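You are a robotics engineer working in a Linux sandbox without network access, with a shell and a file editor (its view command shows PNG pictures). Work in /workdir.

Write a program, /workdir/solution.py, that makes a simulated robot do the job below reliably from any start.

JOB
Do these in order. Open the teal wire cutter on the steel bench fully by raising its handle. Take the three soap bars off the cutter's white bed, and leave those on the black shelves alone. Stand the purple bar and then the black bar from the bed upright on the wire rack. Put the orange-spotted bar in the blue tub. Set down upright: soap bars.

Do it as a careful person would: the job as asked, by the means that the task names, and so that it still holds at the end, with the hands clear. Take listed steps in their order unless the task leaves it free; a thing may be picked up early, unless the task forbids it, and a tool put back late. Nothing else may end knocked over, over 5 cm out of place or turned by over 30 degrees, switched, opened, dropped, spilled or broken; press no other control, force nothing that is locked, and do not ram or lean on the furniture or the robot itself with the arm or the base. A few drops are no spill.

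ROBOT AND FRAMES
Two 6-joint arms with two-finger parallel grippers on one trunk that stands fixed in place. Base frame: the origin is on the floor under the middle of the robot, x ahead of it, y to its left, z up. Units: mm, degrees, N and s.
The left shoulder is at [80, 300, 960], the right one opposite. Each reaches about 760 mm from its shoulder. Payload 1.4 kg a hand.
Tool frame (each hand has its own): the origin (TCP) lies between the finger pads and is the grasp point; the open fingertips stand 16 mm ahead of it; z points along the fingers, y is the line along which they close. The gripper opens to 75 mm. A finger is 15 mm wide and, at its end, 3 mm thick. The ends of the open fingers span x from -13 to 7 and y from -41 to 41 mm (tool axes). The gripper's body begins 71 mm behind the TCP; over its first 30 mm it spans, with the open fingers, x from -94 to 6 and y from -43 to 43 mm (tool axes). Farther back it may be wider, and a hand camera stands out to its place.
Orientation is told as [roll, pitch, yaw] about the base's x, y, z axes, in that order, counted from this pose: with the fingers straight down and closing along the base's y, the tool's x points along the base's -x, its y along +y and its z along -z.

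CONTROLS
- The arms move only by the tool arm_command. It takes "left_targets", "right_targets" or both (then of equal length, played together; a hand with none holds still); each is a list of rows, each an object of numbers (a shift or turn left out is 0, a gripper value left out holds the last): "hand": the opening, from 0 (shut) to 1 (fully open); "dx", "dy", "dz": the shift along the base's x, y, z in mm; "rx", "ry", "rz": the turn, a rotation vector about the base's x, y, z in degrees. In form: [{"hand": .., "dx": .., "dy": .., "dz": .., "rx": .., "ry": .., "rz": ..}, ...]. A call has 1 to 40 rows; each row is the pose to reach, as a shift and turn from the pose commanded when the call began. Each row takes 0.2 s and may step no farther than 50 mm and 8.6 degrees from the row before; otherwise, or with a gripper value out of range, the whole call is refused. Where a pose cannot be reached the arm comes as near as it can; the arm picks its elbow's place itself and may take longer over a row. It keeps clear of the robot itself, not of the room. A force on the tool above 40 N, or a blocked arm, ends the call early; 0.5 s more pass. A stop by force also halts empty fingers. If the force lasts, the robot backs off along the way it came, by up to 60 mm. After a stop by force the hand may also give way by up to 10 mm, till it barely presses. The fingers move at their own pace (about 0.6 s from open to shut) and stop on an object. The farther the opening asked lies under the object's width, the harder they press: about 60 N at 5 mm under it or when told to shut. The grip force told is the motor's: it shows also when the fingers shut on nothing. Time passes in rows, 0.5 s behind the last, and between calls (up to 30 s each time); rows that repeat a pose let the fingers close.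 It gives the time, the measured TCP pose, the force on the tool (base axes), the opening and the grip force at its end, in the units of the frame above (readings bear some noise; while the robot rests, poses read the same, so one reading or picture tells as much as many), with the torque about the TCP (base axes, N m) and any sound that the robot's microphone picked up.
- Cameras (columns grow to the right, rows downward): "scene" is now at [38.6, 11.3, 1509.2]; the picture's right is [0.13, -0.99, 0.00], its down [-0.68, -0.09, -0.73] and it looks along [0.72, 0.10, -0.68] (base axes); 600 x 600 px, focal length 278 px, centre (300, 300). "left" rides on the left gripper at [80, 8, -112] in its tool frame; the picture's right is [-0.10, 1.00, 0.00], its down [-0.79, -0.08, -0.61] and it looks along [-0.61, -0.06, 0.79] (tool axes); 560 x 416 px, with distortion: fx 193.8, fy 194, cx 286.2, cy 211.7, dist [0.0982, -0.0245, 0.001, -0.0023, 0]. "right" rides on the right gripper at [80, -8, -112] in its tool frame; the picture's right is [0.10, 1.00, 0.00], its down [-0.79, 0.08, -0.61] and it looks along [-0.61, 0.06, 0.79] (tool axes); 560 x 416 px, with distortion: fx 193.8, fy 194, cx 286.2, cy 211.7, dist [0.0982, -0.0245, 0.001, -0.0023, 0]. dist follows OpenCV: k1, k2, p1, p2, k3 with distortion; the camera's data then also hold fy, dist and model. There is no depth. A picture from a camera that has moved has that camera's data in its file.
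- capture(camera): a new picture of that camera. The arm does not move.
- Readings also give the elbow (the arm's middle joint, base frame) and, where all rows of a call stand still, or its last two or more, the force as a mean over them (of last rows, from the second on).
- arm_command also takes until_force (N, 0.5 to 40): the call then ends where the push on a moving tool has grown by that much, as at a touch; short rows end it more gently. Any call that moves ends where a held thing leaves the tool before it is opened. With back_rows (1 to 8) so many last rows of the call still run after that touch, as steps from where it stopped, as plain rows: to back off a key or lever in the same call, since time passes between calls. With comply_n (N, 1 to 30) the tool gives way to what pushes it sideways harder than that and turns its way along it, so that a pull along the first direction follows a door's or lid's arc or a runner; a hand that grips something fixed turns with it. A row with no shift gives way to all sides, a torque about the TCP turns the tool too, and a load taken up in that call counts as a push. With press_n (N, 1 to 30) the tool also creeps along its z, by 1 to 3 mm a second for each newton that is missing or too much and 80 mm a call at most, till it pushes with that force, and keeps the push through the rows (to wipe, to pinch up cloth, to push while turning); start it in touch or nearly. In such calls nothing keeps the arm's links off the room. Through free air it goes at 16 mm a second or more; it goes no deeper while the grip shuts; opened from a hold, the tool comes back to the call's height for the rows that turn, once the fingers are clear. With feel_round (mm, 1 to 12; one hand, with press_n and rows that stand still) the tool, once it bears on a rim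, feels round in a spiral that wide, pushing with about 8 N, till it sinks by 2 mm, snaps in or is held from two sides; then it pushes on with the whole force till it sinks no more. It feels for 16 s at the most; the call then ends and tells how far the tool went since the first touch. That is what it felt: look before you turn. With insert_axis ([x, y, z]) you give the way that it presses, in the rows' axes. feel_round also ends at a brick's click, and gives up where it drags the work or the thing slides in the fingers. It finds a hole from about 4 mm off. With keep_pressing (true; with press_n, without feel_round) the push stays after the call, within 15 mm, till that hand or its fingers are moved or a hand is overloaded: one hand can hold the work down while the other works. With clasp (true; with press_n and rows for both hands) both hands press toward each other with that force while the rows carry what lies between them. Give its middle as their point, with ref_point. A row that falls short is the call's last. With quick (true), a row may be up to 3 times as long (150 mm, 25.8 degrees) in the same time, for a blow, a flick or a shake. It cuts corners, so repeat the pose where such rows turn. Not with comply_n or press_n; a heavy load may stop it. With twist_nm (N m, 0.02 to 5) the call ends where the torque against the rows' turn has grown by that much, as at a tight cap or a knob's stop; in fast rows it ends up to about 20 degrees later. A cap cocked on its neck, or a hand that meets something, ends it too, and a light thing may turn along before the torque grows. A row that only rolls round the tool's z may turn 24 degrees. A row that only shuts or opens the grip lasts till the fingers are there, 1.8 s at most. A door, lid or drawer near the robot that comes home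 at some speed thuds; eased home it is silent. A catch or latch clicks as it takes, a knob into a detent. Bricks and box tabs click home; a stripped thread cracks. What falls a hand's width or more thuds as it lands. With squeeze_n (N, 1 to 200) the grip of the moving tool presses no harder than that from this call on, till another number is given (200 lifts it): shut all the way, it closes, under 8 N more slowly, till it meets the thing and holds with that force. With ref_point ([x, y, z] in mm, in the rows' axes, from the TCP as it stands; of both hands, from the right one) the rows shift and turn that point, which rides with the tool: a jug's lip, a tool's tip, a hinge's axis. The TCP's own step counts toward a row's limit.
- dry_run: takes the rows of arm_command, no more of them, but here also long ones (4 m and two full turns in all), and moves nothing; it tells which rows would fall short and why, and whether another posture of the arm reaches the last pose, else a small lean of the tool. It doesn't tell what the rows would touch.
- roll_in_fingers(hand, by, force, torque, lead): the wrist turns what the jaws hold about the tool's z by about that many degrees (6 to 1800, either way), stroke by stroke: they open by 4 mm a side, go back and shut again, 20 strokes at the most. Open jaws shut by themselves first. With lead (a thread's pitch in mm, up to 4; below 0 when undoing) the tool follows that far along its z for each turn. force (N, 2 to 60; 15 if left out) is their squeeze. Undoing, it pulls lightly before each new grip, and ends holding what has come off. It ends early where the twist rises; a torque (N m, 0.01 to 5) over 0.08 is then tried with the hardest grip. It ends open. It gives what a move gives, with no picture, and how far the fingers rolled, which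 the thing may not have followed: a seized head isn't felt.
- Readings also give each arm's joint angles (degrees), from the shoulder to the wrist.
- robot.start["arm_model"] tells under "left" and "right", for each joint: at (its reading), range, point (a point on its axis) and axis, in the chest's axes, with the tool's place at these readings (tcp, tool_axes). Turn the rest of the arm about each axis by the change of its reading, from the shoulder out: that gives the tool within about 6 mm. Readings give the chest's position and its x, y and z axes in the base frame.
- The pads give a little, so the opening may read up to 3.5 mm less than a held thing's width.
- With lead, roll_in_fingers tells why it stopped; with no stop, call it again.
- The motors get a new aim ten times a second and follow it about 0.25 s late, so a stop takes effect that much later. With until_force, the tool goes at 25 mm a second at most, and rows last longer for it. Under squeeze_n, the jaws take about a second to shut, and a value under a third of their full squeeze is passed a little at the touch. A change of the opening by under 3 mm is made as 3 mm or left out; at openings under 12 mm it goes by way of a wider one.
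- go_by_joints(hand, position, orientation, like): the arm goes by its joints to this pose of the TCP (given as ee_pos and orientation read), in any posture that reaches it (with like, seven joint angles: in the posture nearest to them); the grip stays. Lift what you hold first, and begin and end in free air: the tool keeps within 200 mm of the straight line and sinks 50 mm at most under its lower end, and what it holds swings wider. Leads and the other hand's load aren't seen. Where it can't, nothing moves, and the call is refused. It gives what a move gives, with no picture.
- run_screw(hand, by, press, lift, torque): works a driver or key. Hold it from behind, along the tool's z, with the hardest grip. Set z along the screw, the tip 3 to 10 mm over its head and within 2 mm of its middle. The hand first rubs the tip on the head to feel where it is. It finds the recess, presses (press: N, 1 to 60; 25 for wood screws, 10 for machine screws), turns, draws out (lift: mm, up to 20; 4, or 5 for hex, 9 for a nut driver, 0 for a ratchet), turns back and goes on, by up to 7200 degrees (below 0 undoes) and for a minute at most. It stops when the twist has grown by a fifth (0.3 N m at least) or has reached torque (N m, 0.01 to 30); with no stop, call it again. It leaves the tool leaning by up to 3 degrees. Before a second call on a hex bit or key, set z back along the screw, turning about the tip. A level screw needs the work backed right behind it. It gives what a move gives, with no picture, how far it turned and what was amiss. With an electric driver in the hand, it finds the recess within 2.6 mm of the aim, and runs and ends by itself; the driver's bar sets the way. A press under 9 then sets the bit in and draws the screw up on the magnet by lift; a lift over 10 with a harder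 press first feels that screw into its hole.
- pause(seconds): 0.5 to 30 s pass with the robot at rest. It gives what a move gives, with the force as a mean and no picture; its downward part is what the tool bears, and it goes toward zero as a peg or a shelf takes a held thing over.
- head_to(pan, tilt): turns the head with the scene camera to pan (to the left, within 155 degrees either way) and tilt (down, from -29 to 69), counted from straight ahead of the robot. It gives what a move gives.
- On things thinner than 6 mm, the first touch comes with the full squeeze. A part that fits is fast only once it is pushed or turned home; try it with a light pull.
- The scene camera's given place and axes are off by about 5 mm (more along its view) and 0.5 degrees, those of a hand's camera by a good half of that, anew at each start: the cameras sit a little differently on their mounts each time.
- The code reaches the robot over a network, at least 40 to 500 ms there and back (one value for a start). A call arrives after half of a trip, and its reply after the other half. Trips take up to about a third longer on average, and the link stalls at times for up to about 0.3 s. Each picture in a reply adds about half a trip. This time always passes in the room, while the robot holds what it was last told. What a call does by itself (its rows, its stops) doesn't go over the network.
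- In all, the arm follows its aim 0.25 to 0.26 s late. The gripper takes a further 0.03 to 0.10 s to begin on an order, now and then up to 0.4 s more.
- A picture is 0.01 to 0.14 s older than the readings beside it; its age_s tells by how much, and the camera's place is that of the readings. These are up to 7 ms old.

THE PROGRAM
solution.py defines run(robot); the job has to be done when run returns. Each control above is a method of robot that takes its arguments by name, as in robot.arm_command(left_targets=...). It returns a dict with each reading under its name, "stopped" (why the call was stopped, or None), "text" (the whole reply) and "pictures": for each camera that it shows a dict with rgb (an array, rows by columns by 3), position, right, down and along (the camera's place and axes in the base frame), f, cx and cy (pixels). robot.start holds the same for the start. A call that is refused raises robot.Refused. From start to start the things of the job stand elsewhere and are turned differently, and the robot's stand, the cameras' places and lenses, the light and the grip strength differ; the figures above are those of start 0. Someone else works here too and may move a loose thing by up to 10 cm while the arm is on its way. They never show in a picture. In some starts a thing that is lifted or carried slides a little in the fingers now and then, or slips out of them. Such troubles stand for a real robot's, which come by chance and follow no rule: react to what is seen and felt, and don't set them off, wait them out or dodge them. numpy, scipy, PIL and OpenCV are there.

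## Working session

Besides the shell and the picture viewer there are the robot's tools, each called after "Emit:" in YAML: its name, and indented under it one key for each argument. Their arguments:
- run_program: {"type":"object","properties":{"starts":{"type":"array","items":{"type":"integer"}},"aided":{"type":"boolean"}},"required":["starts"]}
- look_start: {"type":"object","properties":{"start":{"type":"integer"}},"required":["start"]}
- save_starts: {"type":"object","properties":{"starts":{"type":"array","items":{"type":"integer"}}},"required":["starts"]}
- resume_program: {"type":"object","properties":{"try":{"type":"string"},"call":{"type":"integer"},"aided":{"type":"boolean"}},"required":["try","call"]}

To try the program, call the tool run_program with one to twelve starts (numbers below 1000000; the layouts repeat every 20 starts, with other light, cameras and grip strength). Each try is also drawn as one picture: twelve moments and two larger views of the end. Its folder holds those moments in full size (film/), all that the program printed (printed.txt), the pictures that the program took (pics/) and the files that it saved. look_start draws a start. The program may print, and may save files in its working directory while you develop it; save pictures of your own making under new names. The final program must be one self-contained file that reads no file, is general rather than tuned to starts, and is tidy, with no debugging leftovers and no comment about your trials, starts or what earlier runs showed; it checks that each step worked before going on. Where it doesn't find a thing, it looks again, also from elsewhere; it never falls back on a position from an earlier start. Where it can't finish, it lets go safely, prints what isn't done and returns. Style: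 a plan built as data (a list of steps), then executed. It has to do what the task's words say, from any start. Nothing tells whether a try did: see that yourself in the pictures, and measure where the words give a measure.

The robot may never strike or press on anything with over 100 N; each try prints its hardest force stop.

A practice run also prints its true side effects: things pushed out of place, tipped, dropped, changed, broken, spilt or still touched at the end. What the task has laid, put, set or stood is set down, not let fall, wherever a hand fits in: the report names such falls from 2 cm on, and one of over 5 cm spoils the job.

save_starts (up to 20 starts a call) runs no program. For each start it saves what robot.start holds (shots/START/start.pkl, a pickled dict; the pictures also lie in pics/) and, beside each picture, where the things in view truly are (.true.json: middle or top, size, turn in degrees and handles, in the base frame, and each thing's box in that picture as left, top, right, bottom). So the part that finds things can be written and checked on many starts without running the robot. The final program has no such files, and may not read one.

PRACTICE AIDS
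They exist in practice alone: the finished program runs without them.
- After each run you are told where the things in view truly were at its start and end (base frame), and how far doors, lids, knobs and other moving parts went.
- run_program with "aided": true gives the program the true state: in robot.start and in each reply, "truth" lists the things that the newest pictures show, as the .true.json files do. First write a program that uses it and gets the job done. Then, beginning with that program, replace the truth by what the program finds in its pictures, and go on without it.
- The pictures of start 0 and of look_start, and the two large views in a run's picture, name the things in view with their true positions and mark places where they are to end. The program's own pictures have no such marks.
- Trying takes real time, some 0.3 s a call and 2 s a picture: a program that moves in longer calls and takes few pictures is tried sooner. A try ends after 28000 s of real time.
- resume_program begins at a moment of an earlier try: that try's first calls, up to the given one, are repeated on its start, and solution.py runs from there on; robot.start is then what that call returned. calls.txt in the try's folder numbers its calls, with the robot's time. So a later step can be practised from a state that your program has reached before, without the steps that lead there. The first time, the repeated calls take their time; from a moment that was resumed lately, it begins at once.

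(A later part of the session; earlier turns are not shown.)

```bash
cd /workdir && ls -la . src dev runs && cat src/a_geom.py
```

```text
.:
total 68
drwxr-xr-x  8 agent agent  4096 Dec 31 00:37 .
drwxr-xr-x 22 root  root   4096 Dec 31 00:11 ..
drwxr-xr-x  2 agent agent  4096 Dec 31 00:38 dev
drwxr-xr-x  2 agent agent  4096 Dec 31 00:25 pics
drwxr-xr-x  9 agent agent  4096 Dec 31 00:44 runs
drwxr-xr-x 22 agent agent  4096 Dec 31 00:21 shots
-rw-r--r--  1 agent agent 31663 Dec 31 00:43 solution.py
drwxr-xr-x  2 agent agent  4096 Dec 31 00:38 src
drwxr-xr-x  3 agent agent  4096 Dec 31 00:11 start0
-rw-r--r--  1 agent agent   838 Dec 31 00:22 summ.py

dev:
total 68
drwxr-xr-x 2 agent agent  4096 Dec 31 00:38 .
drwxr-xr-x 8 agent agent  4096 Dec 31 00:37 ..
-rw-r--r-- 1 agent agent  9826 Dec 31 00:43 aided.py
-rw-r--r-- 1 agent agent  2503 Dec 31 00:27 base0.py
-rw-r--r-- 1 agent agent  2539 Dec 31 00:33 bundle.py
-rw-r--r-- 1 agent agent  1341 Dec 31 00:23 e1.py
-rw-r--r-- 1 agent agent  2661 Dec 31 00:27 e2.py
-rw-r--r-- 1 agent agent 10062 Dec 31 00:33 fit0.py
-rw-r--r-- 1 agent agent  2471 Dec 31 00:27 kin0.py
-rw-r--r-- 1 agent agent   779 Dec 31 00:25 mont.py
-rw-r--r-- 1 agent agent   647 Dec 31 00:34 par.json
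-rw-r--r-- 1 agent agent  1572 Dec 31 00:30 vis0.py
-rw-r--r-- 1 agent agent   683 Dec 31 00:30 zoom.py

runs:
total 36
drwxr-xr-x 9 agent agent 4096 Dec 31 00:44 .
drwxr-xr-x 8 agent agent 4096 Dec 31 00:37 ..
drwxr-xr-x 3 agent agent 4096 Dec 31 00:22 002_start3
drwxr-xr-x 4 agent agent 4096 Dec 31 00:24 003_start9
drwxr-xr-x 4 agent agent 4096 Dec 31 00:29 004_start9
drwxr-xr-x 4 agent agent 4096 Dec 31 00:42 005_start0
drwxr-xr-x 4 agent agent 4096 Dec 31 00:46 006_start1
drwxr-xr-x 4 agent agent 4096 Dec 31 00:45 006_start6
drwxr-xr-x 4 agent agent 4096 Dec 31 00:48 006_start7

src:
total 32
drwxr-xr-x 2 agent agent  4096 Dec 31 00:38 .
drwxr-xr-x 8 agent agent  4096 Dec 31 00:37 ..
-rw-r--r-- 1 agent agent  6905 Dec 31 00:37 a_geom.py
-rw-r--r-- 1 agent agent 10914 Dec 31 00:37 c_arm.py
-rw-r--r-- 1 agent agent  4018 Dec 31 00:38 d_plan.py
"""Open the soap cutter, stand two of its bars on the rack and the third in the tub.

Lengths are in mm, angles in degrees, and poses are 4 x 4 matrices in the base frame.
"""
import itertools
import math
from collections import namedtuple

import cv2
import numpy as np
from scipy.optimize import least_squares
from scipy.spatial.transform import Rotation

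HANDS = ("left", "right")
UP = np.array([0.0, 0.0, 1.0])


class Trouble(Exception):
    """A step did not go as planned."""


# ---------------------------------------------------------------- poses and boxes

def frame(at=(0, 0, 0), axes=None):
    at = np.asarray(at, float)
    axes = np.eye(3) if axes is None else np.asarray(axes, float)
    pose = np.zeros(np.broadcast_shapes(at.shape[:-1], axes.shape[:-2]) + (4, 4))
    pose[..., :3, :3], pose[..., :3, 3], pose[..., 3, 3] = axes, at, 1
    return pose


def turn(vector):
    """The pose that turns by a rotation vector."""
    vector = np.radians(np.array(vector, float))
    axes = Rotation.from_rotvec(vector.reshape(-1, 3)).as_matrix()
    return frame(axes=axes.reshape(vector.shape[:-1] + (3, 3)))


def about(axis, angle):
    return turn(np.multiply.outer(angle, np.eye(3)["xyz".index(axis)]))


def turn_between(a, b):
    """The rotation vector, in base axes, that takes pose a's axes to pose b's."""
    return np.degrees(Rotation.from_matrix(b[..., :3, :3] @ np.swapaxes(a[..., :3, :3], -1, -2)).as_rotvec())


def origin(pose):
    return pose[..., :3, 3]


def apply(pose, points):
    points = np.asarray(points, float)
    if points.ndim == 1:
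        return pose[..., :3, :3] @ points + origin(pose)
    return points @ np.swapaxes(pose[..., :3, :3], -1, -2) + origin(pose)[..., None, :]


def shifted(pose, by):
    return frame(by) @ pose


def heading(pose):
    return np.degrees(np.arctan2(pose[..., 1, 0], pose[..., 0, 0]))


def norm(vectors):
    return np.linalg.norm(vectors, axis=-1)


def grid(*axes):
    return np.stack(np.meshgrid(*axes, indexing="ij"), -1).reshape(-1, len(axes)).astype(float)


def span(reach, step):
    """Evenly spaced values from -reach to reach, with 0 among them."""
    return np.arange(-(reach // step), reach // step + 0.5) * step


FINGERS_DOWN = frame(axes=np.diag([-1.0, 1.0, -1.0]))


def tool_pose(at, yaw, tilt, spin=0):
    """A tool that leans forward by tilt from straight down, then spins about its fingers."""
    return frame(at) @ about("z", yaw) @ about("y", -np.asarray(tilt, float)) @ FINGERS_DOWN @ about("z", spin)


Box = namedtuple("Box", "pose half kind")
CORNERS = grid((-1, 1), (-1, 1), (-1, 1))


def box(pose, low, high, kind):
    low, high = np.array(low, float), np.array(high, float)
    return Box(pose @ frame((low + high) / 2), np.abs(high - low) / 2, kind)


def stack(boxes):
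    return np.array([b.pose for b in boxes]), np.array([b.half for b in boxes])


def gap(boxes, points):
    """Each point's distance to the nearest box."""
    flat = points.reshape(-1, 3).astype(np.float32)
    nearest = np.full(len(flat), np.inf, np.float32)
    for b in boxes:
        local = (flat - origin(b.pose).astype(np.float32)) @ b.pose[:3, :3].astype(np.float32)
        beyond = np.maximum(np.abs(local) - b.half.astype(np.float32), 0)
        nearest = np.minimum(nearest, np.einsum("ij,ij->i", beyond, beyond))
    return np.sqrt(nearest).reshape(points.shape[:-1])


def cast(boxes, eye, rays):
    """The box that each ray meets first (-1 for none), and how far away."""
    first, depth = np.full(len(rays), -1), np.full(len(rays), np.inf)
    for n, b in enumerate(boxes):
        start = (eye - origin(b.pose)) @ b.pose[:3, :3]
        way = (rays @ b.pose[:3, :3]).T + 1e-12
        a, c = ((-b.half - start)[:, None] / way, (b.half - start)[:, None] / way)
        enter, leave = np.minimum(a, c).max(0), np.maximum(a, c).min(0)
        hit = (enter <= leave) & (enter > 0) & (enter < depth)
        first[hit], depth[hit] = n, enter[hit]
    return first, depth


# ---------------------------------------------------------------- shapes of the things

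BENCH_TOP = 890.0
BENCH_FRONT = -335.0                     # from the cutter's hinge
BED_TOP, HINGE_HEIGHT = 33.0, 41.0
HANDLE = np.array([-244.4, 0.0, 68.2])   # from the hinge, with the cutter shut
OPEN_ANGLE = 74.0
ARCH = [(0, 10), (0, 80), (-12, 122), (-45, 155), (-90, 166), (-135, 155), (-168, 122), (-180, 80), (-180, 10)]
BAR_HALF = np.array([31.5, 14.0, 41.0])
RACK_HALF, RACK_TOP, RACK_WIRES = np.array([125.0, 55.0]), 22.0, 7
TUB_HALF, TUB_RIM, TUB_FLOOR = 75.0, 80.0, 4.0


def hinge(cutter, angle):
    return cutter @ frame((0, 0, HINGE_HEIGHT)) @ about("y", angle)


def cutter_boxes(cutter, angle):
    """The cutter, from the point of the bench under the middle of its hinge."""
    lid = hinge(cutter, angle)
    parts = [
        box(cutter, (-138, -175, 7), (-113, 175, 22), "teal"),
        box(cutter, (-130, -181, 23), (-19, 181, BED_TOP), "white"),
        box(cutter, (-138, -181, 23), (-130, 181, 63.5), "white"),
        box(lid, (-12, -187, -12), (12, 187, 12), "teal"),
        box(lid, (-192, -182, -12), (-168, 182, 12), "teal"),
        box(lid, HANDLE - (6.5, 174, 6.5), HANDLE + (6.5, 174, 6.5), "teal"),
        box(lid, (-220, -148, 12), (-170, 158, 26), "pegs"),
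        box(lid, (-186, -142, -22), (-174, 153, -12), "wires"),
        box(lid, (-174, -138, -20), (-12, 149, -13), "wires"),
    ]
    for side in (-1, 1):
        parts += [
            box(cutter, (-258, side * 162.5, 6), (10, side * 187.5, 22), "teal"),
            box(cutter, (-265, side * 162.5, 4), (-258, side * 187.5, 22), "black"),
            box(cutter, (-186, side * 167, 22), (-174, side * 183, 27), "black"),
            box(lid, (-238, side * 161, 61.7), (-190, side * 174, 74.7), "teal"),
        ]
        for (x0, z0), (x1, z1) in zip(ARCH, ARCH[1:]):
            piece = lid @ frame((x0, side * 167, z0)) @ about("y", -math.degrees(math.atan2(z1 - z0, x1 - x0)))
            parts.append(box(piece, (0, -11, -11), (math.hypot(x1 - x0, z1 - z0), 11, 11), "arch"))
    return parts


def tub_boxes(tub):
    return [box(tub @ about("z", a), (TUB_HALF - 8, -TUB_HALF, 0), (TUB_HALF, TUB_HALF, TUB_RIM), "tub")
            for a in (0, 90, 180, 270)]


def rack_box(rack):
    return box(rack, (*-RACK_HALF, 0), (*RACK_HALF, RACK_TOP), "rack")


STANCES = {"upright": np.eye(4), "flat": about("x", -90) @ about("y", 90), "on edge": about("y", 90)}


def bar_pose(x, y, support, yaw, stance="upright"):
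    """A bar at rest. Its x runs along its width and its z to its top, which points to yaw where it lies."""
    lie = STANCES[stance]
    height = np.abs(lie[2, :3]) @ BAR_HALF
    return frame(np.stack(np.broadcast_arrays(x, y, support + height), -1)) @ about("z", yaw) @ lie


def bar_foot(bar):
    return origin(bar)[..., 2] - np.abs(bar[..., 2, :3]) @ BAR_HALF


def is_upright(bar):
    return bar[2, 2] > 0.9
```

```bash
cd /workdir && cat src/c_arm.py
```

```text
# ---------------------------------------------------------------- the arms

FULL_OPENING = 75.0
FINGER_BALLS = np.array([(-3, 2, 13, 5), (-12, 2, 6, 6), (-2, 3, 0, 6), (-20, 3, -4, 8), (-4, 6, -14, 9),
                         (-30, 5, -18, 10), (-8, 10, -30, 13), (-42, 8, -36, 14), (-10, 13, -55, 15),
                         (-44, 13, -57, 15)], float)
HAND_BALLS = np.array([(x, y, -86, 17) for x in (-79, -44, -9) for y in (-28, 0, 28)]
                      + [(-44, 0, -115, 33), (-44, 0, -145, 33), (-75, 0, -166, 38),
                         (80, 0, -112, 19), (45, 0, -115, 8), (15, 0, -118, 8)], float)
BAR_BALLS = grid(np.linspace(-1, 1, 4), (-1, 1), np.linspace(-1, 1, 5)) * (BAR_HALF - 2)


class Arm:
    """Kinematics and bulk of one arm. A posture is (yaw, shoulder, elbow, pitch, swing, spin) in degrees."""

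    def __init__(self, model, chest):
        point, axis = np.array(model["point"]) + chest, np.array(model["axis"])
        tool = frame(np.array(model["tcp"]) + chest, np.array(model["tool_axes"]).T)
        fingers = tool[:3, 2]
        wrist = point[6] + fingers * ((point[5] - point[6]) @ fingers)
        self.base = np.array([point[0, 0], point[0, 1], point[1, 2]])
        self.side = np.sign(self.base[1])
        self.lead = norm(point[1] - self.base)
        self.upper, self.fore = norm(point[3] - point[1]), norm(point[4] - point[3])
        self.link = norm(wrist - point[4])
        self.wrist = apply(np.linalg.inv(tool), wrist)
        real = [0, 1, 3, 4, 5, 6]
        sign = np.sign([axis[0, 2], 1, 1, 1, axis[5] @ tool[:3, 0], axis[6] @ fingers])
        travel = (np.array(model["range"]) - np.array(model["at"])[:, None])[real]
        ends = self.solve(tool)[0][:, None] + sign[:, None] * travel
        self.low, self.high = ends.min(1), ends.max(1)

    def solve(self, tool):
        """The posture for a tool pose, and the length of arm to spare."""
        wrist = apply(tool, self.wrist) - self.base
        yaw = np.arctan2(wrist[..., 1], wrist[..., 0])
        out = np.stack([np.cos(yaw), np.sin(yaw), 0 * yaw], -1)
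        x, z = tool[..., :3, 0], tool[..., :3, 2]
        pitch = (np.arctan2((z * out).sum(-1), z[..., 2]) + 1) % (2 * np.pi) - 1
        link = out * np.sin(pitch)[..., None] + UP * np.cos(pitch)[..., None]
        far = norm(wrist[..., :2]) - self.lead - self.link * np.sin(pitch)
        high = wrist[..., 2] - self.link * np.cos(pitch)
        length = np.hypot(far, high)
        elbow = np.arccos(np.clip((length ** 2 - self.upper ** 2 - self.fore ** 2) / (2 * self.upper * self.fore), -1, 1))
        shoulder = np.arctan2(far, high) - np.arctan2(self.fore * np.sin(elbow), self.upper + self.fore * np.cos(elbow))
        pin = np.cross(np.cross(UP, out), link)
        swing = np.arctan2((np.cross(link, z) * pin).sum(-1), (link * z).sum(-1))
        spin = np.arctan2((np.cross(pin, x) * z).sum(-1), (pin * x).sum(-1))
        posture = np.stack([yaw, shoulder, elbow, pitch - shoulder - elbow, swing, spin], -1)
        return np.degrees(posture), self.upper + self.fore - length

    def margin(self, tool):
        """How far a pose is from being out of reach, in degrees of a joint or mm of length."""
        posture, spare = self.solve(tool)
        joints = np.minimum(posture - self.low, self.high - posture)
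        return np.minimum(np.minimum(joints.min(-1), spare), 70 - np.abs(posture[..., 4]))

    def joints(self, posture):
        """Shoulder, elbow, wrist pitch joint and wrist centre."""
        q = np.radians(posture)
        out = np.stack([np.cos(q[..., 0]), np.sin(q[..., 0]), 0 * q[..., 0]], -1)
        points = [self.base + self.lead * out]
        for length, lean in zip((self.upper, self.fore, self.link), np.moveaxis(np.cumsum(q[..., 1:4], -1), -1, 0)):
            points.append(points[-1] + length * (out * np.sin(lean)[..., None] + UP * np.cos(lean)[..., None]))
        return points

    def forward(self, posture):
        q = np.moveaxis(np.asarray(posture, float), -1, 0)
        axes = about("z", q[0]) @ about("y", q[1] + q[2] + q[3]) @ about("x", q[4]) @ about("z", q[5])
        return frame(self.joints(posture)[3]) @ axes @ frame(-self.wrist)

    def balls(self, tool, opening):
        """Centres and radii of balls that fill the arm and its hand."""
        finger = FINGER_BALLS + (0, opening / 2, 0, 0)
        hand = np.vstack([finger, finger * (1, -1, 1, 1), HAND_BALLS])
        shoulder, elbow, pitch, wrist = self.joints(self.solve(tool)[0])
        links = [(wrist, 36), ((wrist + pitch) / 2, 40)]
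        links += [(pitch + (elbow - pitch) * t, 42) for t in np.linspace(0, 1, 7)]
        links += [(elbow + (shoulder - elbow) * t, 50) for t in np.linspace(0, 1, 6)]
        centres = np.concatenate([apply(tool, hand[:, :3]), np.stack([c for c, _ in links], -2)], -2)
        return centres, np.r_[hand[:, 3], [r for _, r in links]]

    def clearance(self, tool, boxes, opening=FULL_OPENING, held=None):
        """The least gap between the arm, with a bar held at this pose in the tool, and the boxes."""
        centres, radii = self.balls(tool, opening)
        least = (gap(boxes, centres) - radii).min(-1)
        if held is not None:
            least = np.minimum(least, gap(boxes, apply(tool @ held, BAR_BALLS)).min(-1) - 2)
        return least

    def rest(self):
        """Folded and turned outward, out of the scene camera's way."""
        return self.forward(np.array([self.side * 80.0, -5, 85, 80, 0, 0]))

    def sweep(self, postures):
        """Tool poses along straight lines in joint space."""
        legs = [np.linspace(a, b, 2 + int(np.abs(b - a).max() / 2))[1:] for a, b in zip(postures, postures[1:])]
        return self.forward(np.concatenate([postures[:1]] + legs))

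    def route(self, start, goal, boxes, opening=FULL_OPENING, held=None):
        """Tool poses from start to goal that keep clear of the boxes, or None."""
        ends = np.array([start, goal])
        a, b = np.clip(self.solve(ends)[0], self.low + 1, self.high - 1)
        at_ends = self.clearance(ends, boxes, opening, held)
        random = np.random.default_rng(0)
        spread = random.normal(size=(500, 6)) * (12, 22, 22, 22, 12, 8) * random.uniform(0.2, 1.3, (500, 1))
        vias = np.clip(a + (b - a) * random.uniform(0, 1, (500, 1)) + spread, self.low + 4, self.high - 4)
        vias = vias[self.margin(self.forward(vias)) > 3]
        vias = vias[np.argsort(norm(vias - a) + norm(vias - b))]
        room = self.clearance(self.forward(vias), boxes, opening, held)
        for wanted in (28, 14):
            free = vias[room > wanted]
            lines = [[a, b]] + [[a, via, b] for via in free[:: max(1, len(free) // 40)]]
            lines += [[a, one, two, b] for one, two in zip(free[np.argsort(norm(free - a))][:15],
                                                           free[np.argsort(norm(free - b))][:15])]
            for line in lines:
                way = self.sweep(np.array(line))
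                from_ends = norm(origin(way)[:, None] - origin(ends))
                needed = np.minimum(wanted, (at_ends - 3 + 0.15 * from_ends).min(1))
                if (self.clearance(way, boxes, opening, held) >= needed).all():
                    return np.concatenate([way[:-1], goal[None]])
        return None


def straight(*poses):
    """Tool poses along straight lines through the given ones."""
    way = [poses[0][None]]
    for a, b in zip(poses, poses[1:]):
        vector = turn_between(a, b)
        t = np.linspace(0, 1, 2 + int(max(norm(origin(b) - origin(a)) / 8, norm(vector) / 3)))[1:, None]
        way.append(frame(origin(a) + t * (origin(b) - origin(a))) @ turn(t * vector) @ frame(axes=a[:3, :3]))
    return np.concatenate(way)


class Body:
    """The robot, its latest readings and the poses that its hands were last sent to."""

    def __init__(self, robot):
        self.robot, self.reading = robot, robot.start
        chest = np.array(robot.start["chest position"], float)
        self.arms = {hand: Arm(robot.start["arm_model"][hand], chest) for hand in HANDS}
        self.aim = {hand: self.pose(hand) for hand in HANDS}

    def pose(self, hand):
        axes = Rotation.from_euler("xyz", self.reading[hand + "_orientation"], degrees=True).as_matrix()
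        return frame(self.reading[hand + "_ee_pos"], axes) @ FINGERS_DOWN

    def opening(self, hand):
        return self.reading[hand + "_grip_width"]

    def send(self, hand, poses, opening=None, **options):
        """Play poses as rows of one call. Returns why it was cut short, or None."""
        aim = self.aim[hand]
        steps = np.hstack([origin(poses) - origin(aim), turn_between(aim, poses)])
        rows = [dict(zip(("dx", "dy", "dz", "rx", "ry", "rz"), step.tolist())) for step in steps]
        if opening is not None:
            rows = [dict(row, hand=float(opening / FULL_OPENING)) for row in rows]
        self.reading = self.robot.arm_command(**{hand + "_targets": rows}, **options)
        short = any(key.startswith(hand + " hand out of reach") for key in self.reading)
        cut = self.reading["stopped"] or ("out of reach" if short else None)
        self.aim[hand] = self.pose(hand) if cut else poses[-1]
        return cut

    def follow(self, hand, way, pace, opening=None, **options):
        """Go along a way at up to pace mm a row, easing in and out."""
        way = np.concatenate([self.aim[hand][None], way[1:]])
        turns = turn_between(way[:-1], way[1:])
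        effort = np.maximum(norm(np.diff(origin(way), axis=0)) / pace, norm(turns) / min(7.5, 0.3 * pace))
        marks = np.r_[0, np.cumsum(effort + 1e-6)]
        count = math.ceil(marks[-1] + 1.5)
        ramp = np.minimum(np.minimum(np.arange(count) + 1, count - np.arange(count)) / 2, 1)
        at = np.interp(np.cumsum(ramp) / ramp.sum() * marks[-1], marks, np.arange(len(way)))
        leg = np.minimum(at.astype(int), len(way) - 2)
        t = (at - leg)[:, None]
        poses = (frame(origin(way[leg]) * (1 - t) + origin(way[leg + 1]) * t) @ turn(t * turns[leg])
                 @ frame(axes=way[leg, :3, :3]))
        for part in np.array_split(poses, math.ceil(count / 40)):
            cut = self.send(hand, part, opening, **options)
            if cut:
                return cut
        return None

    def line(self, hand, *poses, pace=12, **options):
        return self.follow(hand, straight(self.aim[hand], *poses), pace, **options)

    def grip(self, hand, opening, **options):
        return self.send(hand, np.array([self.aim[hand]] * 2), opening, **options)

    def learn_sag(self, hand, share=0.5):
        """In free air: take a share of the gap between aim and reading as a lasting offset."""
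        aim, now = self.aim[hand], self.pose(hand)
        self.aim[hand] = (frame(origin(aim) + share * (origin(now) - origin(aim)))
                          @ turn(share * turn_between(aim, now)) @ frame(axes=aim[:3, :3]))
```

```bash
cd /workdir && cat src/d_plan.py dev/aided.py
```

```text
# ---------------------------------------------------------------- planning grasps and set-downs

def grasp_set():
    """Tool poses in a bar's frame, the bar's size between the fingers, and a price for each."""
    grasps = []
    for yaw, tilt in itertools.product((0, 90, 180, 270), range(-175, 181, 5)):
        tool = tool_pose((0, 0, 0), yaw, tilt)
        from_top = np.sign(round(-tool[2, 2], 3))
        if yaw % 180 == 0:
            for height in (12, 20) if tilt > 55 else (12,):
                at = UP * height * from_top - 3 * tool[:3, 2]
                grasps.append((shifted(tool, at), 2 * BAR_HALF[1], abs(tilt - 55) / 25 + (height - 12) / 10))
        elif tilt % 10 == 0:
            at = UP * 8 * from_top - np.array([0, 9 * np.sign(round(tool[1, 2], 3)), 0])
            grasps.append((shifted(tool, at), 2 * BAR_HALF[0], 8.0))
    return [np.array(column) for column in zip(*grasps)]


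GRASPS, GRASP_WIDTHS, GRASP_PRICES = grasp_set()
Move = namedtuple("Move", "hand grasp site spot final")


class Site:
    """Where a bar rests: how high it is lifted from there and how it is then drawn clear."""

    def __init__(self, name, lift, shun=(0, 0, 0), draw=(0, 0, 0), stand_off=80):
        self.name, self.stand_off = name, stand_off
        self.lift = UP * lift + shun
        self.clear = UP * lift + draw

    def exit(self, tool):
        return [tool, shifted(tool, self.lift), shifted(tool, self.clear)]

    def entry(self, tool):
        return tool @ frame((0, 0, -self.stand_off))


def visit_prices(arm, site, bars, boxes, chosen=None):
    """What it costs to work on each bar pose with each grasp; inf where it cannot be done."""
    tools = bars[:, None] @ GRASPS[None]
    price = np.full(tools.shape[:2], np.inf)
    able = tools[..., 2, 2] < -0.25
    if chosen is not None:
        able &= chosen
    spots, grasps = np.nonzero(able)
    tools = tools[spots, grasps]
    stations = site.exit(tools) + [site.entry(tools), tools @ frame((0, 0, -site.stand_off / 2))]
    margin = np.min([arm.margin(s) for s in stations], 0)
    keep = np.nonzero(margin > 3)[0]
    room = np.full(len(tools), 99.0)
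    for station in stations:
        room[keep] = np.minimum(room[keep], arm.clearance(station[keep], boxes))
        keep = keep[room[keep] > 0.5]
    price[spots[keep], grasps[keep]] = (np.maximum(0, 1 - margin[keep] / 20) ** 2 * 6
                                        + np.maximum(0, 1 - room[keep] / 25) ** 2 * 10)
    return price


def plan_moves(arms, bar, site, goal, goal_spots, goal_prices, rests, rest_site, boxes):
    """Ways to move a bar next, the best first: to its goal, or to a rest from where another grasp gets it on."""
    direct, staged, here = [], [], {}
    for hand, arm in arms.items():
        here[hand] = visit_prices(arm, site, bar[None], boxes)[0] + GRASP_PRICES
        if np.isfinite(here[hand]).any():
            there = visit_prices(arm, goal, goal_spots, boxes, np.isfinite(here[hand])) + goal_prices[:, None]
            total = there + here[hand]
            direct += [(total[s, g], Move(hand, g, goal, goal_spots[s], True)) for s, g in np.argwhere(np.isfinite(total))]
    if not direct or min(price for price, _ in direct) > 14:
        at_rest = {hand: visit_prices(arm, rest_site, rests, boxes) + GRASP_PRICES for hand, arm in arms.items()}
        onward = {hand: (visit_prices(arm, goal, goal_spots, boxes) + goal_prices[:, None]).min(0)
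                  for hand, arm in arms.items()}
        for _ in range(2):
            from_rest = np.min([(at_rest[hand] + onward[hand]).min(1) for hand in arms], 0) + 10
            onward = {hand: np.minimum(onward[hand], (at_rest[hand] + from_rest[:, None]).min(0)) for hand in arms}
        for hand in arms:
            total = at_rest[hand] - GRASP_PRICES + from_rest[:, None] + here[hand]
            staged += [(total[s, g], Move(hand, g, rest_site, rests[s], False)) for s, g in np.argwhere(np.isfinite(total))]
    return sorted(direct + staged, key=lambda option: option[0])

import pickle
NAMES = {"purple": "lavender soap bar", "black": "charcoal soap bar", "orange": "orange-spotted soap bar"}
class Aided:
    def __init__(s, robot):
        s.robot = robot; s.b = Body(robot); s.T = {}; s.log = []; s.note(robot.start)
        s.placed = []
    def note(s, r):
        for t in r['truth']:
            if 'centre' in t: s.T[t['name']] = t
            elif t['name'] == 'wire drying rack' : s.T.setdefault('racktop', t); s.T['racktop'] = t
    def cap(s, cam, tag):
        old = {k: (v.get('centre', v.get('top')), v.get('yaw')) for k, v in s.T.items()}
        r = s.robot.capture(camera=cam); s.note(r)
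        for k, v in s.T.items():
            c = v.get('centre', v.get('top'))
            if k in old and 'peg' not in k and 'crumb' not in k and 'handle' not in k and k != s.carry and norm(np.array(c) - old[k][0]) > 4: print('   MOVED', k, old[k], c, v.get('yaw'), v.get('tilt'), tag)
        s.log.append(dict(cam=cam, tag=tag, pic=r['pictures'][cam], T=dict(s.T), seen=[t['name'] for t in r['truth']], reading={k: v for k, v in s.b.reading.items() if k not in ('pictures', 'truth', 'text')}, carry=s.carry))
    carry = None
    def cutter(s):
        p = s.T['soap cutter handle']['pivot']; return frame((p[0], p[1], BENCH_TOP))
    def bar(s, n):
        t = s.T[NAMES[n]]; c = t['centre']
        return bar_pose(c[0], c[1], t['foot_top_z'][0], t['yaw'] + 90)
    def rack(s):
        t = s.T['racktop']; return frame((*t['top'][:2], BENCH_TOP)) @ about('z', t['yaw'])
    def tub(s):
        t = s.T['scrap tub']; return frame((*t['centre'][:2], BENCH_TOP)) @ about('z', t['yaw'])
    def boxes(s, but=None):
        C = s.cutter()
        B = cutter_boxes(C, s.T['soap cutter handle']['now']) + tub_boxes(s.tub()) + [rack_box(s.rack()), box(C, (BENCH_FRONT, -1500, -40), (600, 1500, 0), 'bench')]
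        B += [Box(s.bar(n), BAR_HALF + 1, 'soap') for n in NAMES if n != but and NAMES[n] in s.T]
        B += [box(C, (-250, -790, 0), (-190, -690, 228), 'bottle'), box(C, (-150, -620, 0), (-50, -540, 33), 'sponge')]
        return B
    def say(s, tag, h, cut):
        p = s.b.pose(h); a = s.b.aim[h]
        print(tag, h, origin(p).round(), 'e', (origin(p) - origin(a)).round(1), 'w', s.b.opening(h), (cut or '')[:60], [k + str(v) for k, v in s.b.reading.items() if 'sound' in k or 'heard' in k] or '')
    def travel(s, h, goal, but=None, held=None, pace=38):
        w = s.b.arms[h].route(s.b.aim[h], goal, s.boxes(but), s.b.opening(h), held)
        if w is None: raise Trouble('no route')
        cut = s.b.follow(h, w, pace)
        if cut: s.say('travel', h, cut)
        s.b.learn_sag(h)
        return cut
    def park(s, h): s.travel(h, s.b.arms[h].rest())
    def open(s):
        C = s.cutter(); a0 = s.T['soap cutter handle']['now']; best = []
        G = grid(span(120, 30), span(30, 10), (80, 90, 100), (90, -90), (4, -5)); ends = np.arange(72, 85.1, 1)
        bx = [b for b in s.boxes() if b.half[1] != 174]
        def at(G, a, back=0): return tool_pose(apply(hinge(C, a), HANDLE + G[..., :1]*(0, 1, 0)), G[..., 1], G[..., 2], G[..., 3]) @ frame(UP*(G[..., 4:] - back))
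        for h, arm in s.b.arms.items():
            m = np.min([arm.margin(at(G, a, bk)) for a, bk in ((a0, 70), (a0, 0), (62, 0), (72, 70))], 0)
            reach = np.cumprod([arm.margin(at(G, a)) > 2 for a in ends], 0).sum(0)
            room = np.minimum(arm.clearance(at(G, a0), bx, 46), arm.clearance(at(G, a0, 35), bx, 46))
            sc = np.where((m > 3) & (room > 4) & (reach > 0), 2*reach + np.minimum(m, 20)/4 + np.minimum(room, 15)/2 - np.abs(G[:, 1])/10 - np.abs(G[:, 2] - 90)/10 + G[:, 4]/3, -99)
            k = sc.argmax(); best.append((sc[k], h, G[k], ends[reach[k]-1], room[k]))
        sc, h, g, end, room = max(best, key=lambda o: o[0]); print('handle', h, g, round(sc, 1), end, room)
        s.b.grip(h, 46); s.travel(h, at(g, a0, 70)); s.cap(h, 'handle_pre')
        s.b.line(h, at(g, a0)); s.say('at', h, None); s.b.grip(h, 0); s.say('grip', h, None)
        cut = s.b.line(h, *[at(g, a) for a in np.linspace(a0, end, 8)[1:]], pace=10); s.cap('scene', 'handle'); s.say('to %d is %s' % (end, s.T['soap cutter handle']['now']), h, cut)
        s.b.grip(h, 46); s.say('rel', h, None)
        s.b.line(h, at(g, end, 70), pace=20); s.cap('scene', 'handle2')
        print('angle', s.T['soap cutter handle']['now'])
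        if s.T['soap cutter handle']['now'] < 80:
            g = g.copy(); g[4] = 0; s.b.grip(h, 9); s.b.line(h, at(g, end, 40)); s.say('pre nudge', h, None); s.b.learn_sag(h, 1)
            far = [a for a in np.arange(74, 86) if s.b.arms[h].margin(at(g, a, 22)) > 1][-1]
            cut = s.b.line(h, at(g, far, 22), pace=8); s.say('nudge %d' % far, h, cut); s.b.line(h, at(g, end, 70), pace=20)
        s.park(h); s.b.grip(h, 75); s.cap('scene', 'parked')
        print('angle', s.T['soap cutter handle']['now'])
    def move(s, n, goal):
        C = s.cutter(); bar = s.bar(n)
        if s.T[NAMES[n]]['tilt'] > 10: raise Trouble('fallen ' + str(s.T[NAMES[n]]))
        loc = apply(np.linalg.inv(C), origin(bar))
        site = Site('bed', 46, (-np.clip(loc[0] + 130 - 31.5 - 6, -2, 22), 0, 0), (-(loc[0] + 185), 0, 0)) if abs(bar_foot(bar) - 923) < 3 else Site('bench', 48)
        if goal == 'rack':
            G = grid((-75, -55, -30, 0, 30, 55, 75), np.arange(-60, 61, 10), (90, 270)); R = s.rack()
            spots = R @ bar_pose(G[:, 0], 0, RACK_TOP, G[:, 2] + G[:, 1])
            far = norm(origin(spots) - apply(C, (-330, 0, 0)))
            prices = (np.abs(G[:, 1])/35)**3 + (np.abs(np.abs(G[:, 0]) - 55)/25)**2 + (0 if s.placed else (far.max() - far)/40)
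            gs = Site('rack', 50)
        else:
            G = grid((0,), np.arange(0, 360, 15)); spots = s.tub() @ bar_pose(20, 20, TUB_FLOOR, G[:, 1]); prices = 0*G[:, 0]; gs = Site('tub', 100, stand_off=110)
        B = s.boxes(n)
        G = grid(np.arange(-290, -100, 45), np.arange(-450, 451, 75), np.arange(0, 360, 30)); rests = C @ bar_pose(G[:, 0], G[:, 1], 0, G[:, 2])
        rests = rests[gap([b for b in B if b.kind != 'bench'], apply(rests, BAR_BALLS)).min(1) > 25]
        opts = plan_moves(s.b.arms, bar, site, gs, spots, prices, rests, Site('bench', 48), B)
        pr, m = opts[0]; h = m.hand; g = GRASPS[m.grasp]; tool = bar @ g
        print(n, 'plan', round(pr, 1), h, 'tilt', round(math.degrees(math.acos(-g[2, 2]))), 'z', g[2, 3].round(), m.site.name, origin(m.spot).round(), heading(m.spot).round())
        hi = shifted(site.entry(tool), (-60, 0, 130))
        if s.b.arms[h].margin(hi) > 2: s.travel(h, hi); s.cap(h, 'survey')
        s.travel(h, site.entry(tool)); s.cap(h, 'pre')
        if norm(origin(s.bar(n)) - origin(bar)) > 6: s.park(h); s.cap('scene', 'parked'); return False
        cut = s.b.line(h, tool); s.say('at', h, cut); s.cap(h, 'at')
        if norm(origin(s.bar(n)) - origin(bar)) > 6: s.b.line(h, site.entry(tool)); s.park(h); s.cap('scene', 'parked'); return False
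        s.carry = NAMES[n]
        s.b.grip(h, 0); s.say('grip', h, None)
        def inhand(tag):
            s.cap(h, tag); t = s.T[NAMES[n]]; print('    inhand', tag, (np.array(t['centre']) - origin(s.b.pose(h))).round(), 'tilt', t['tilt'], 'w', s.b.opening(h), s.b.reading[h + '_finger_force'])
            if s.b.opening(h) < 15:
                print('   LOST', t); s.carry = None; s.cap('scene', 'lost'); s.b.grip(h, 75); s.b.aim[h] = s.b.pose(h); s.park(h); s.cap('scene', 'parked'); print('   LOST', s.T[NAMES[n]]); return True
        if s.b.opening(h) < 15: return False
        s.b.aim[h] = shifted(s.b.aim[h], (0, 0, -15))
        cut = s.b.line(h, site.exit(tool)[1], pace=12); s.say('lift', h, cut); s.b.learn_sag(h, 0.8)
        if s.b.opening(h) < 15: inhand('lift'); return False
        cut = s.b.line(h, *site.exit(tool)[1:], pace=14); s.say('exit', h, cut)
        if inhand('lifted'): return False
        place = m.spot @ g; goalpose = s.rack() if goal == 'rack' else s.tub()
        s.travel(h, m.site.exit(place)[-1], n, np.linalg.inv(g), pace=28)
        if inhand('preplace'): return False
        s.cap('scene', 'preplace')
        new = s.rack() if goal == 'rack' else s.tub()
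        if m.final and norm(origin(new) - origin(goalpose)) > 4:
            place = new @ np.linalg.inv(goalpose) @ place; s.travel(h, m.site.exit(place)[-1], n, np.linalg.inv(g), pace=28)
        cut = s.b.line(h, shifted(place, (0, 0, 16)), pace=14); s.say('near', h, cut)
        cut = s.b.line(h, shifted(place, (0, 0, -20)), pace=5); s.say('down %.1f' % (origin(s.b.pose(h))[2] - origin(place)[2]), h, cut); inhand('down')
        print('    foot', s.T[NAMES[n]]['foot_top_z'])
        s.b.grip(h, min(75, GRASP_WIDTHS[m.grasp] + 30)); s.carry = None; s.b.aim[h] = shifted(s.b.aim[h], (0, 0, 15))
        s.b.line(h, m.site.entry(place), pace=16); s.cap(h, 'after'); s.b.grip(h, 75)
        s.park(h); s.cap('scene', 'parked'); t = s.T[NAMES[n]]
        print(n, 'ends', (np.array(t['centre']) - origin(m.spot)).round(), t['tilt'], t['foot_top_z'])
        if m.final and goal == 'rack': s.placed.append(n)
        return m.final
def run(robot):
    s = Aided(robot)
    try:
        C = s.cutter()
        for h in HANDS:
            p = s.b.pose(h)
            if origin(p)[2] < 1000: s.b.line(h, shifted(p, (-25, 0, 130)), pace=30)
            s.b.follow(h, s.b.arms[h].sweep(np.array([s.b.arms[h].solve(x)[0] for x in (s.b.aim[h], s.b.arms[h].rest())])), 38)
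        robot.head_to(pan=math.degrees(math.atan2(C[1, 3] - 50, C[0, 3] - 150)), tilt=45)
        s.cap('scene', 'parked')
        s.open()
        for n, goal in (('purple', 'rack'), ('black', 'rack'), ('orange', 'tub')):
            for k in range(4):
                if s.move(n, goal): break
    except Trouble as e: print('TROUBLE', e)
    finally: pickle.dump(s.log, open('log.pkl', 'wb'))
```

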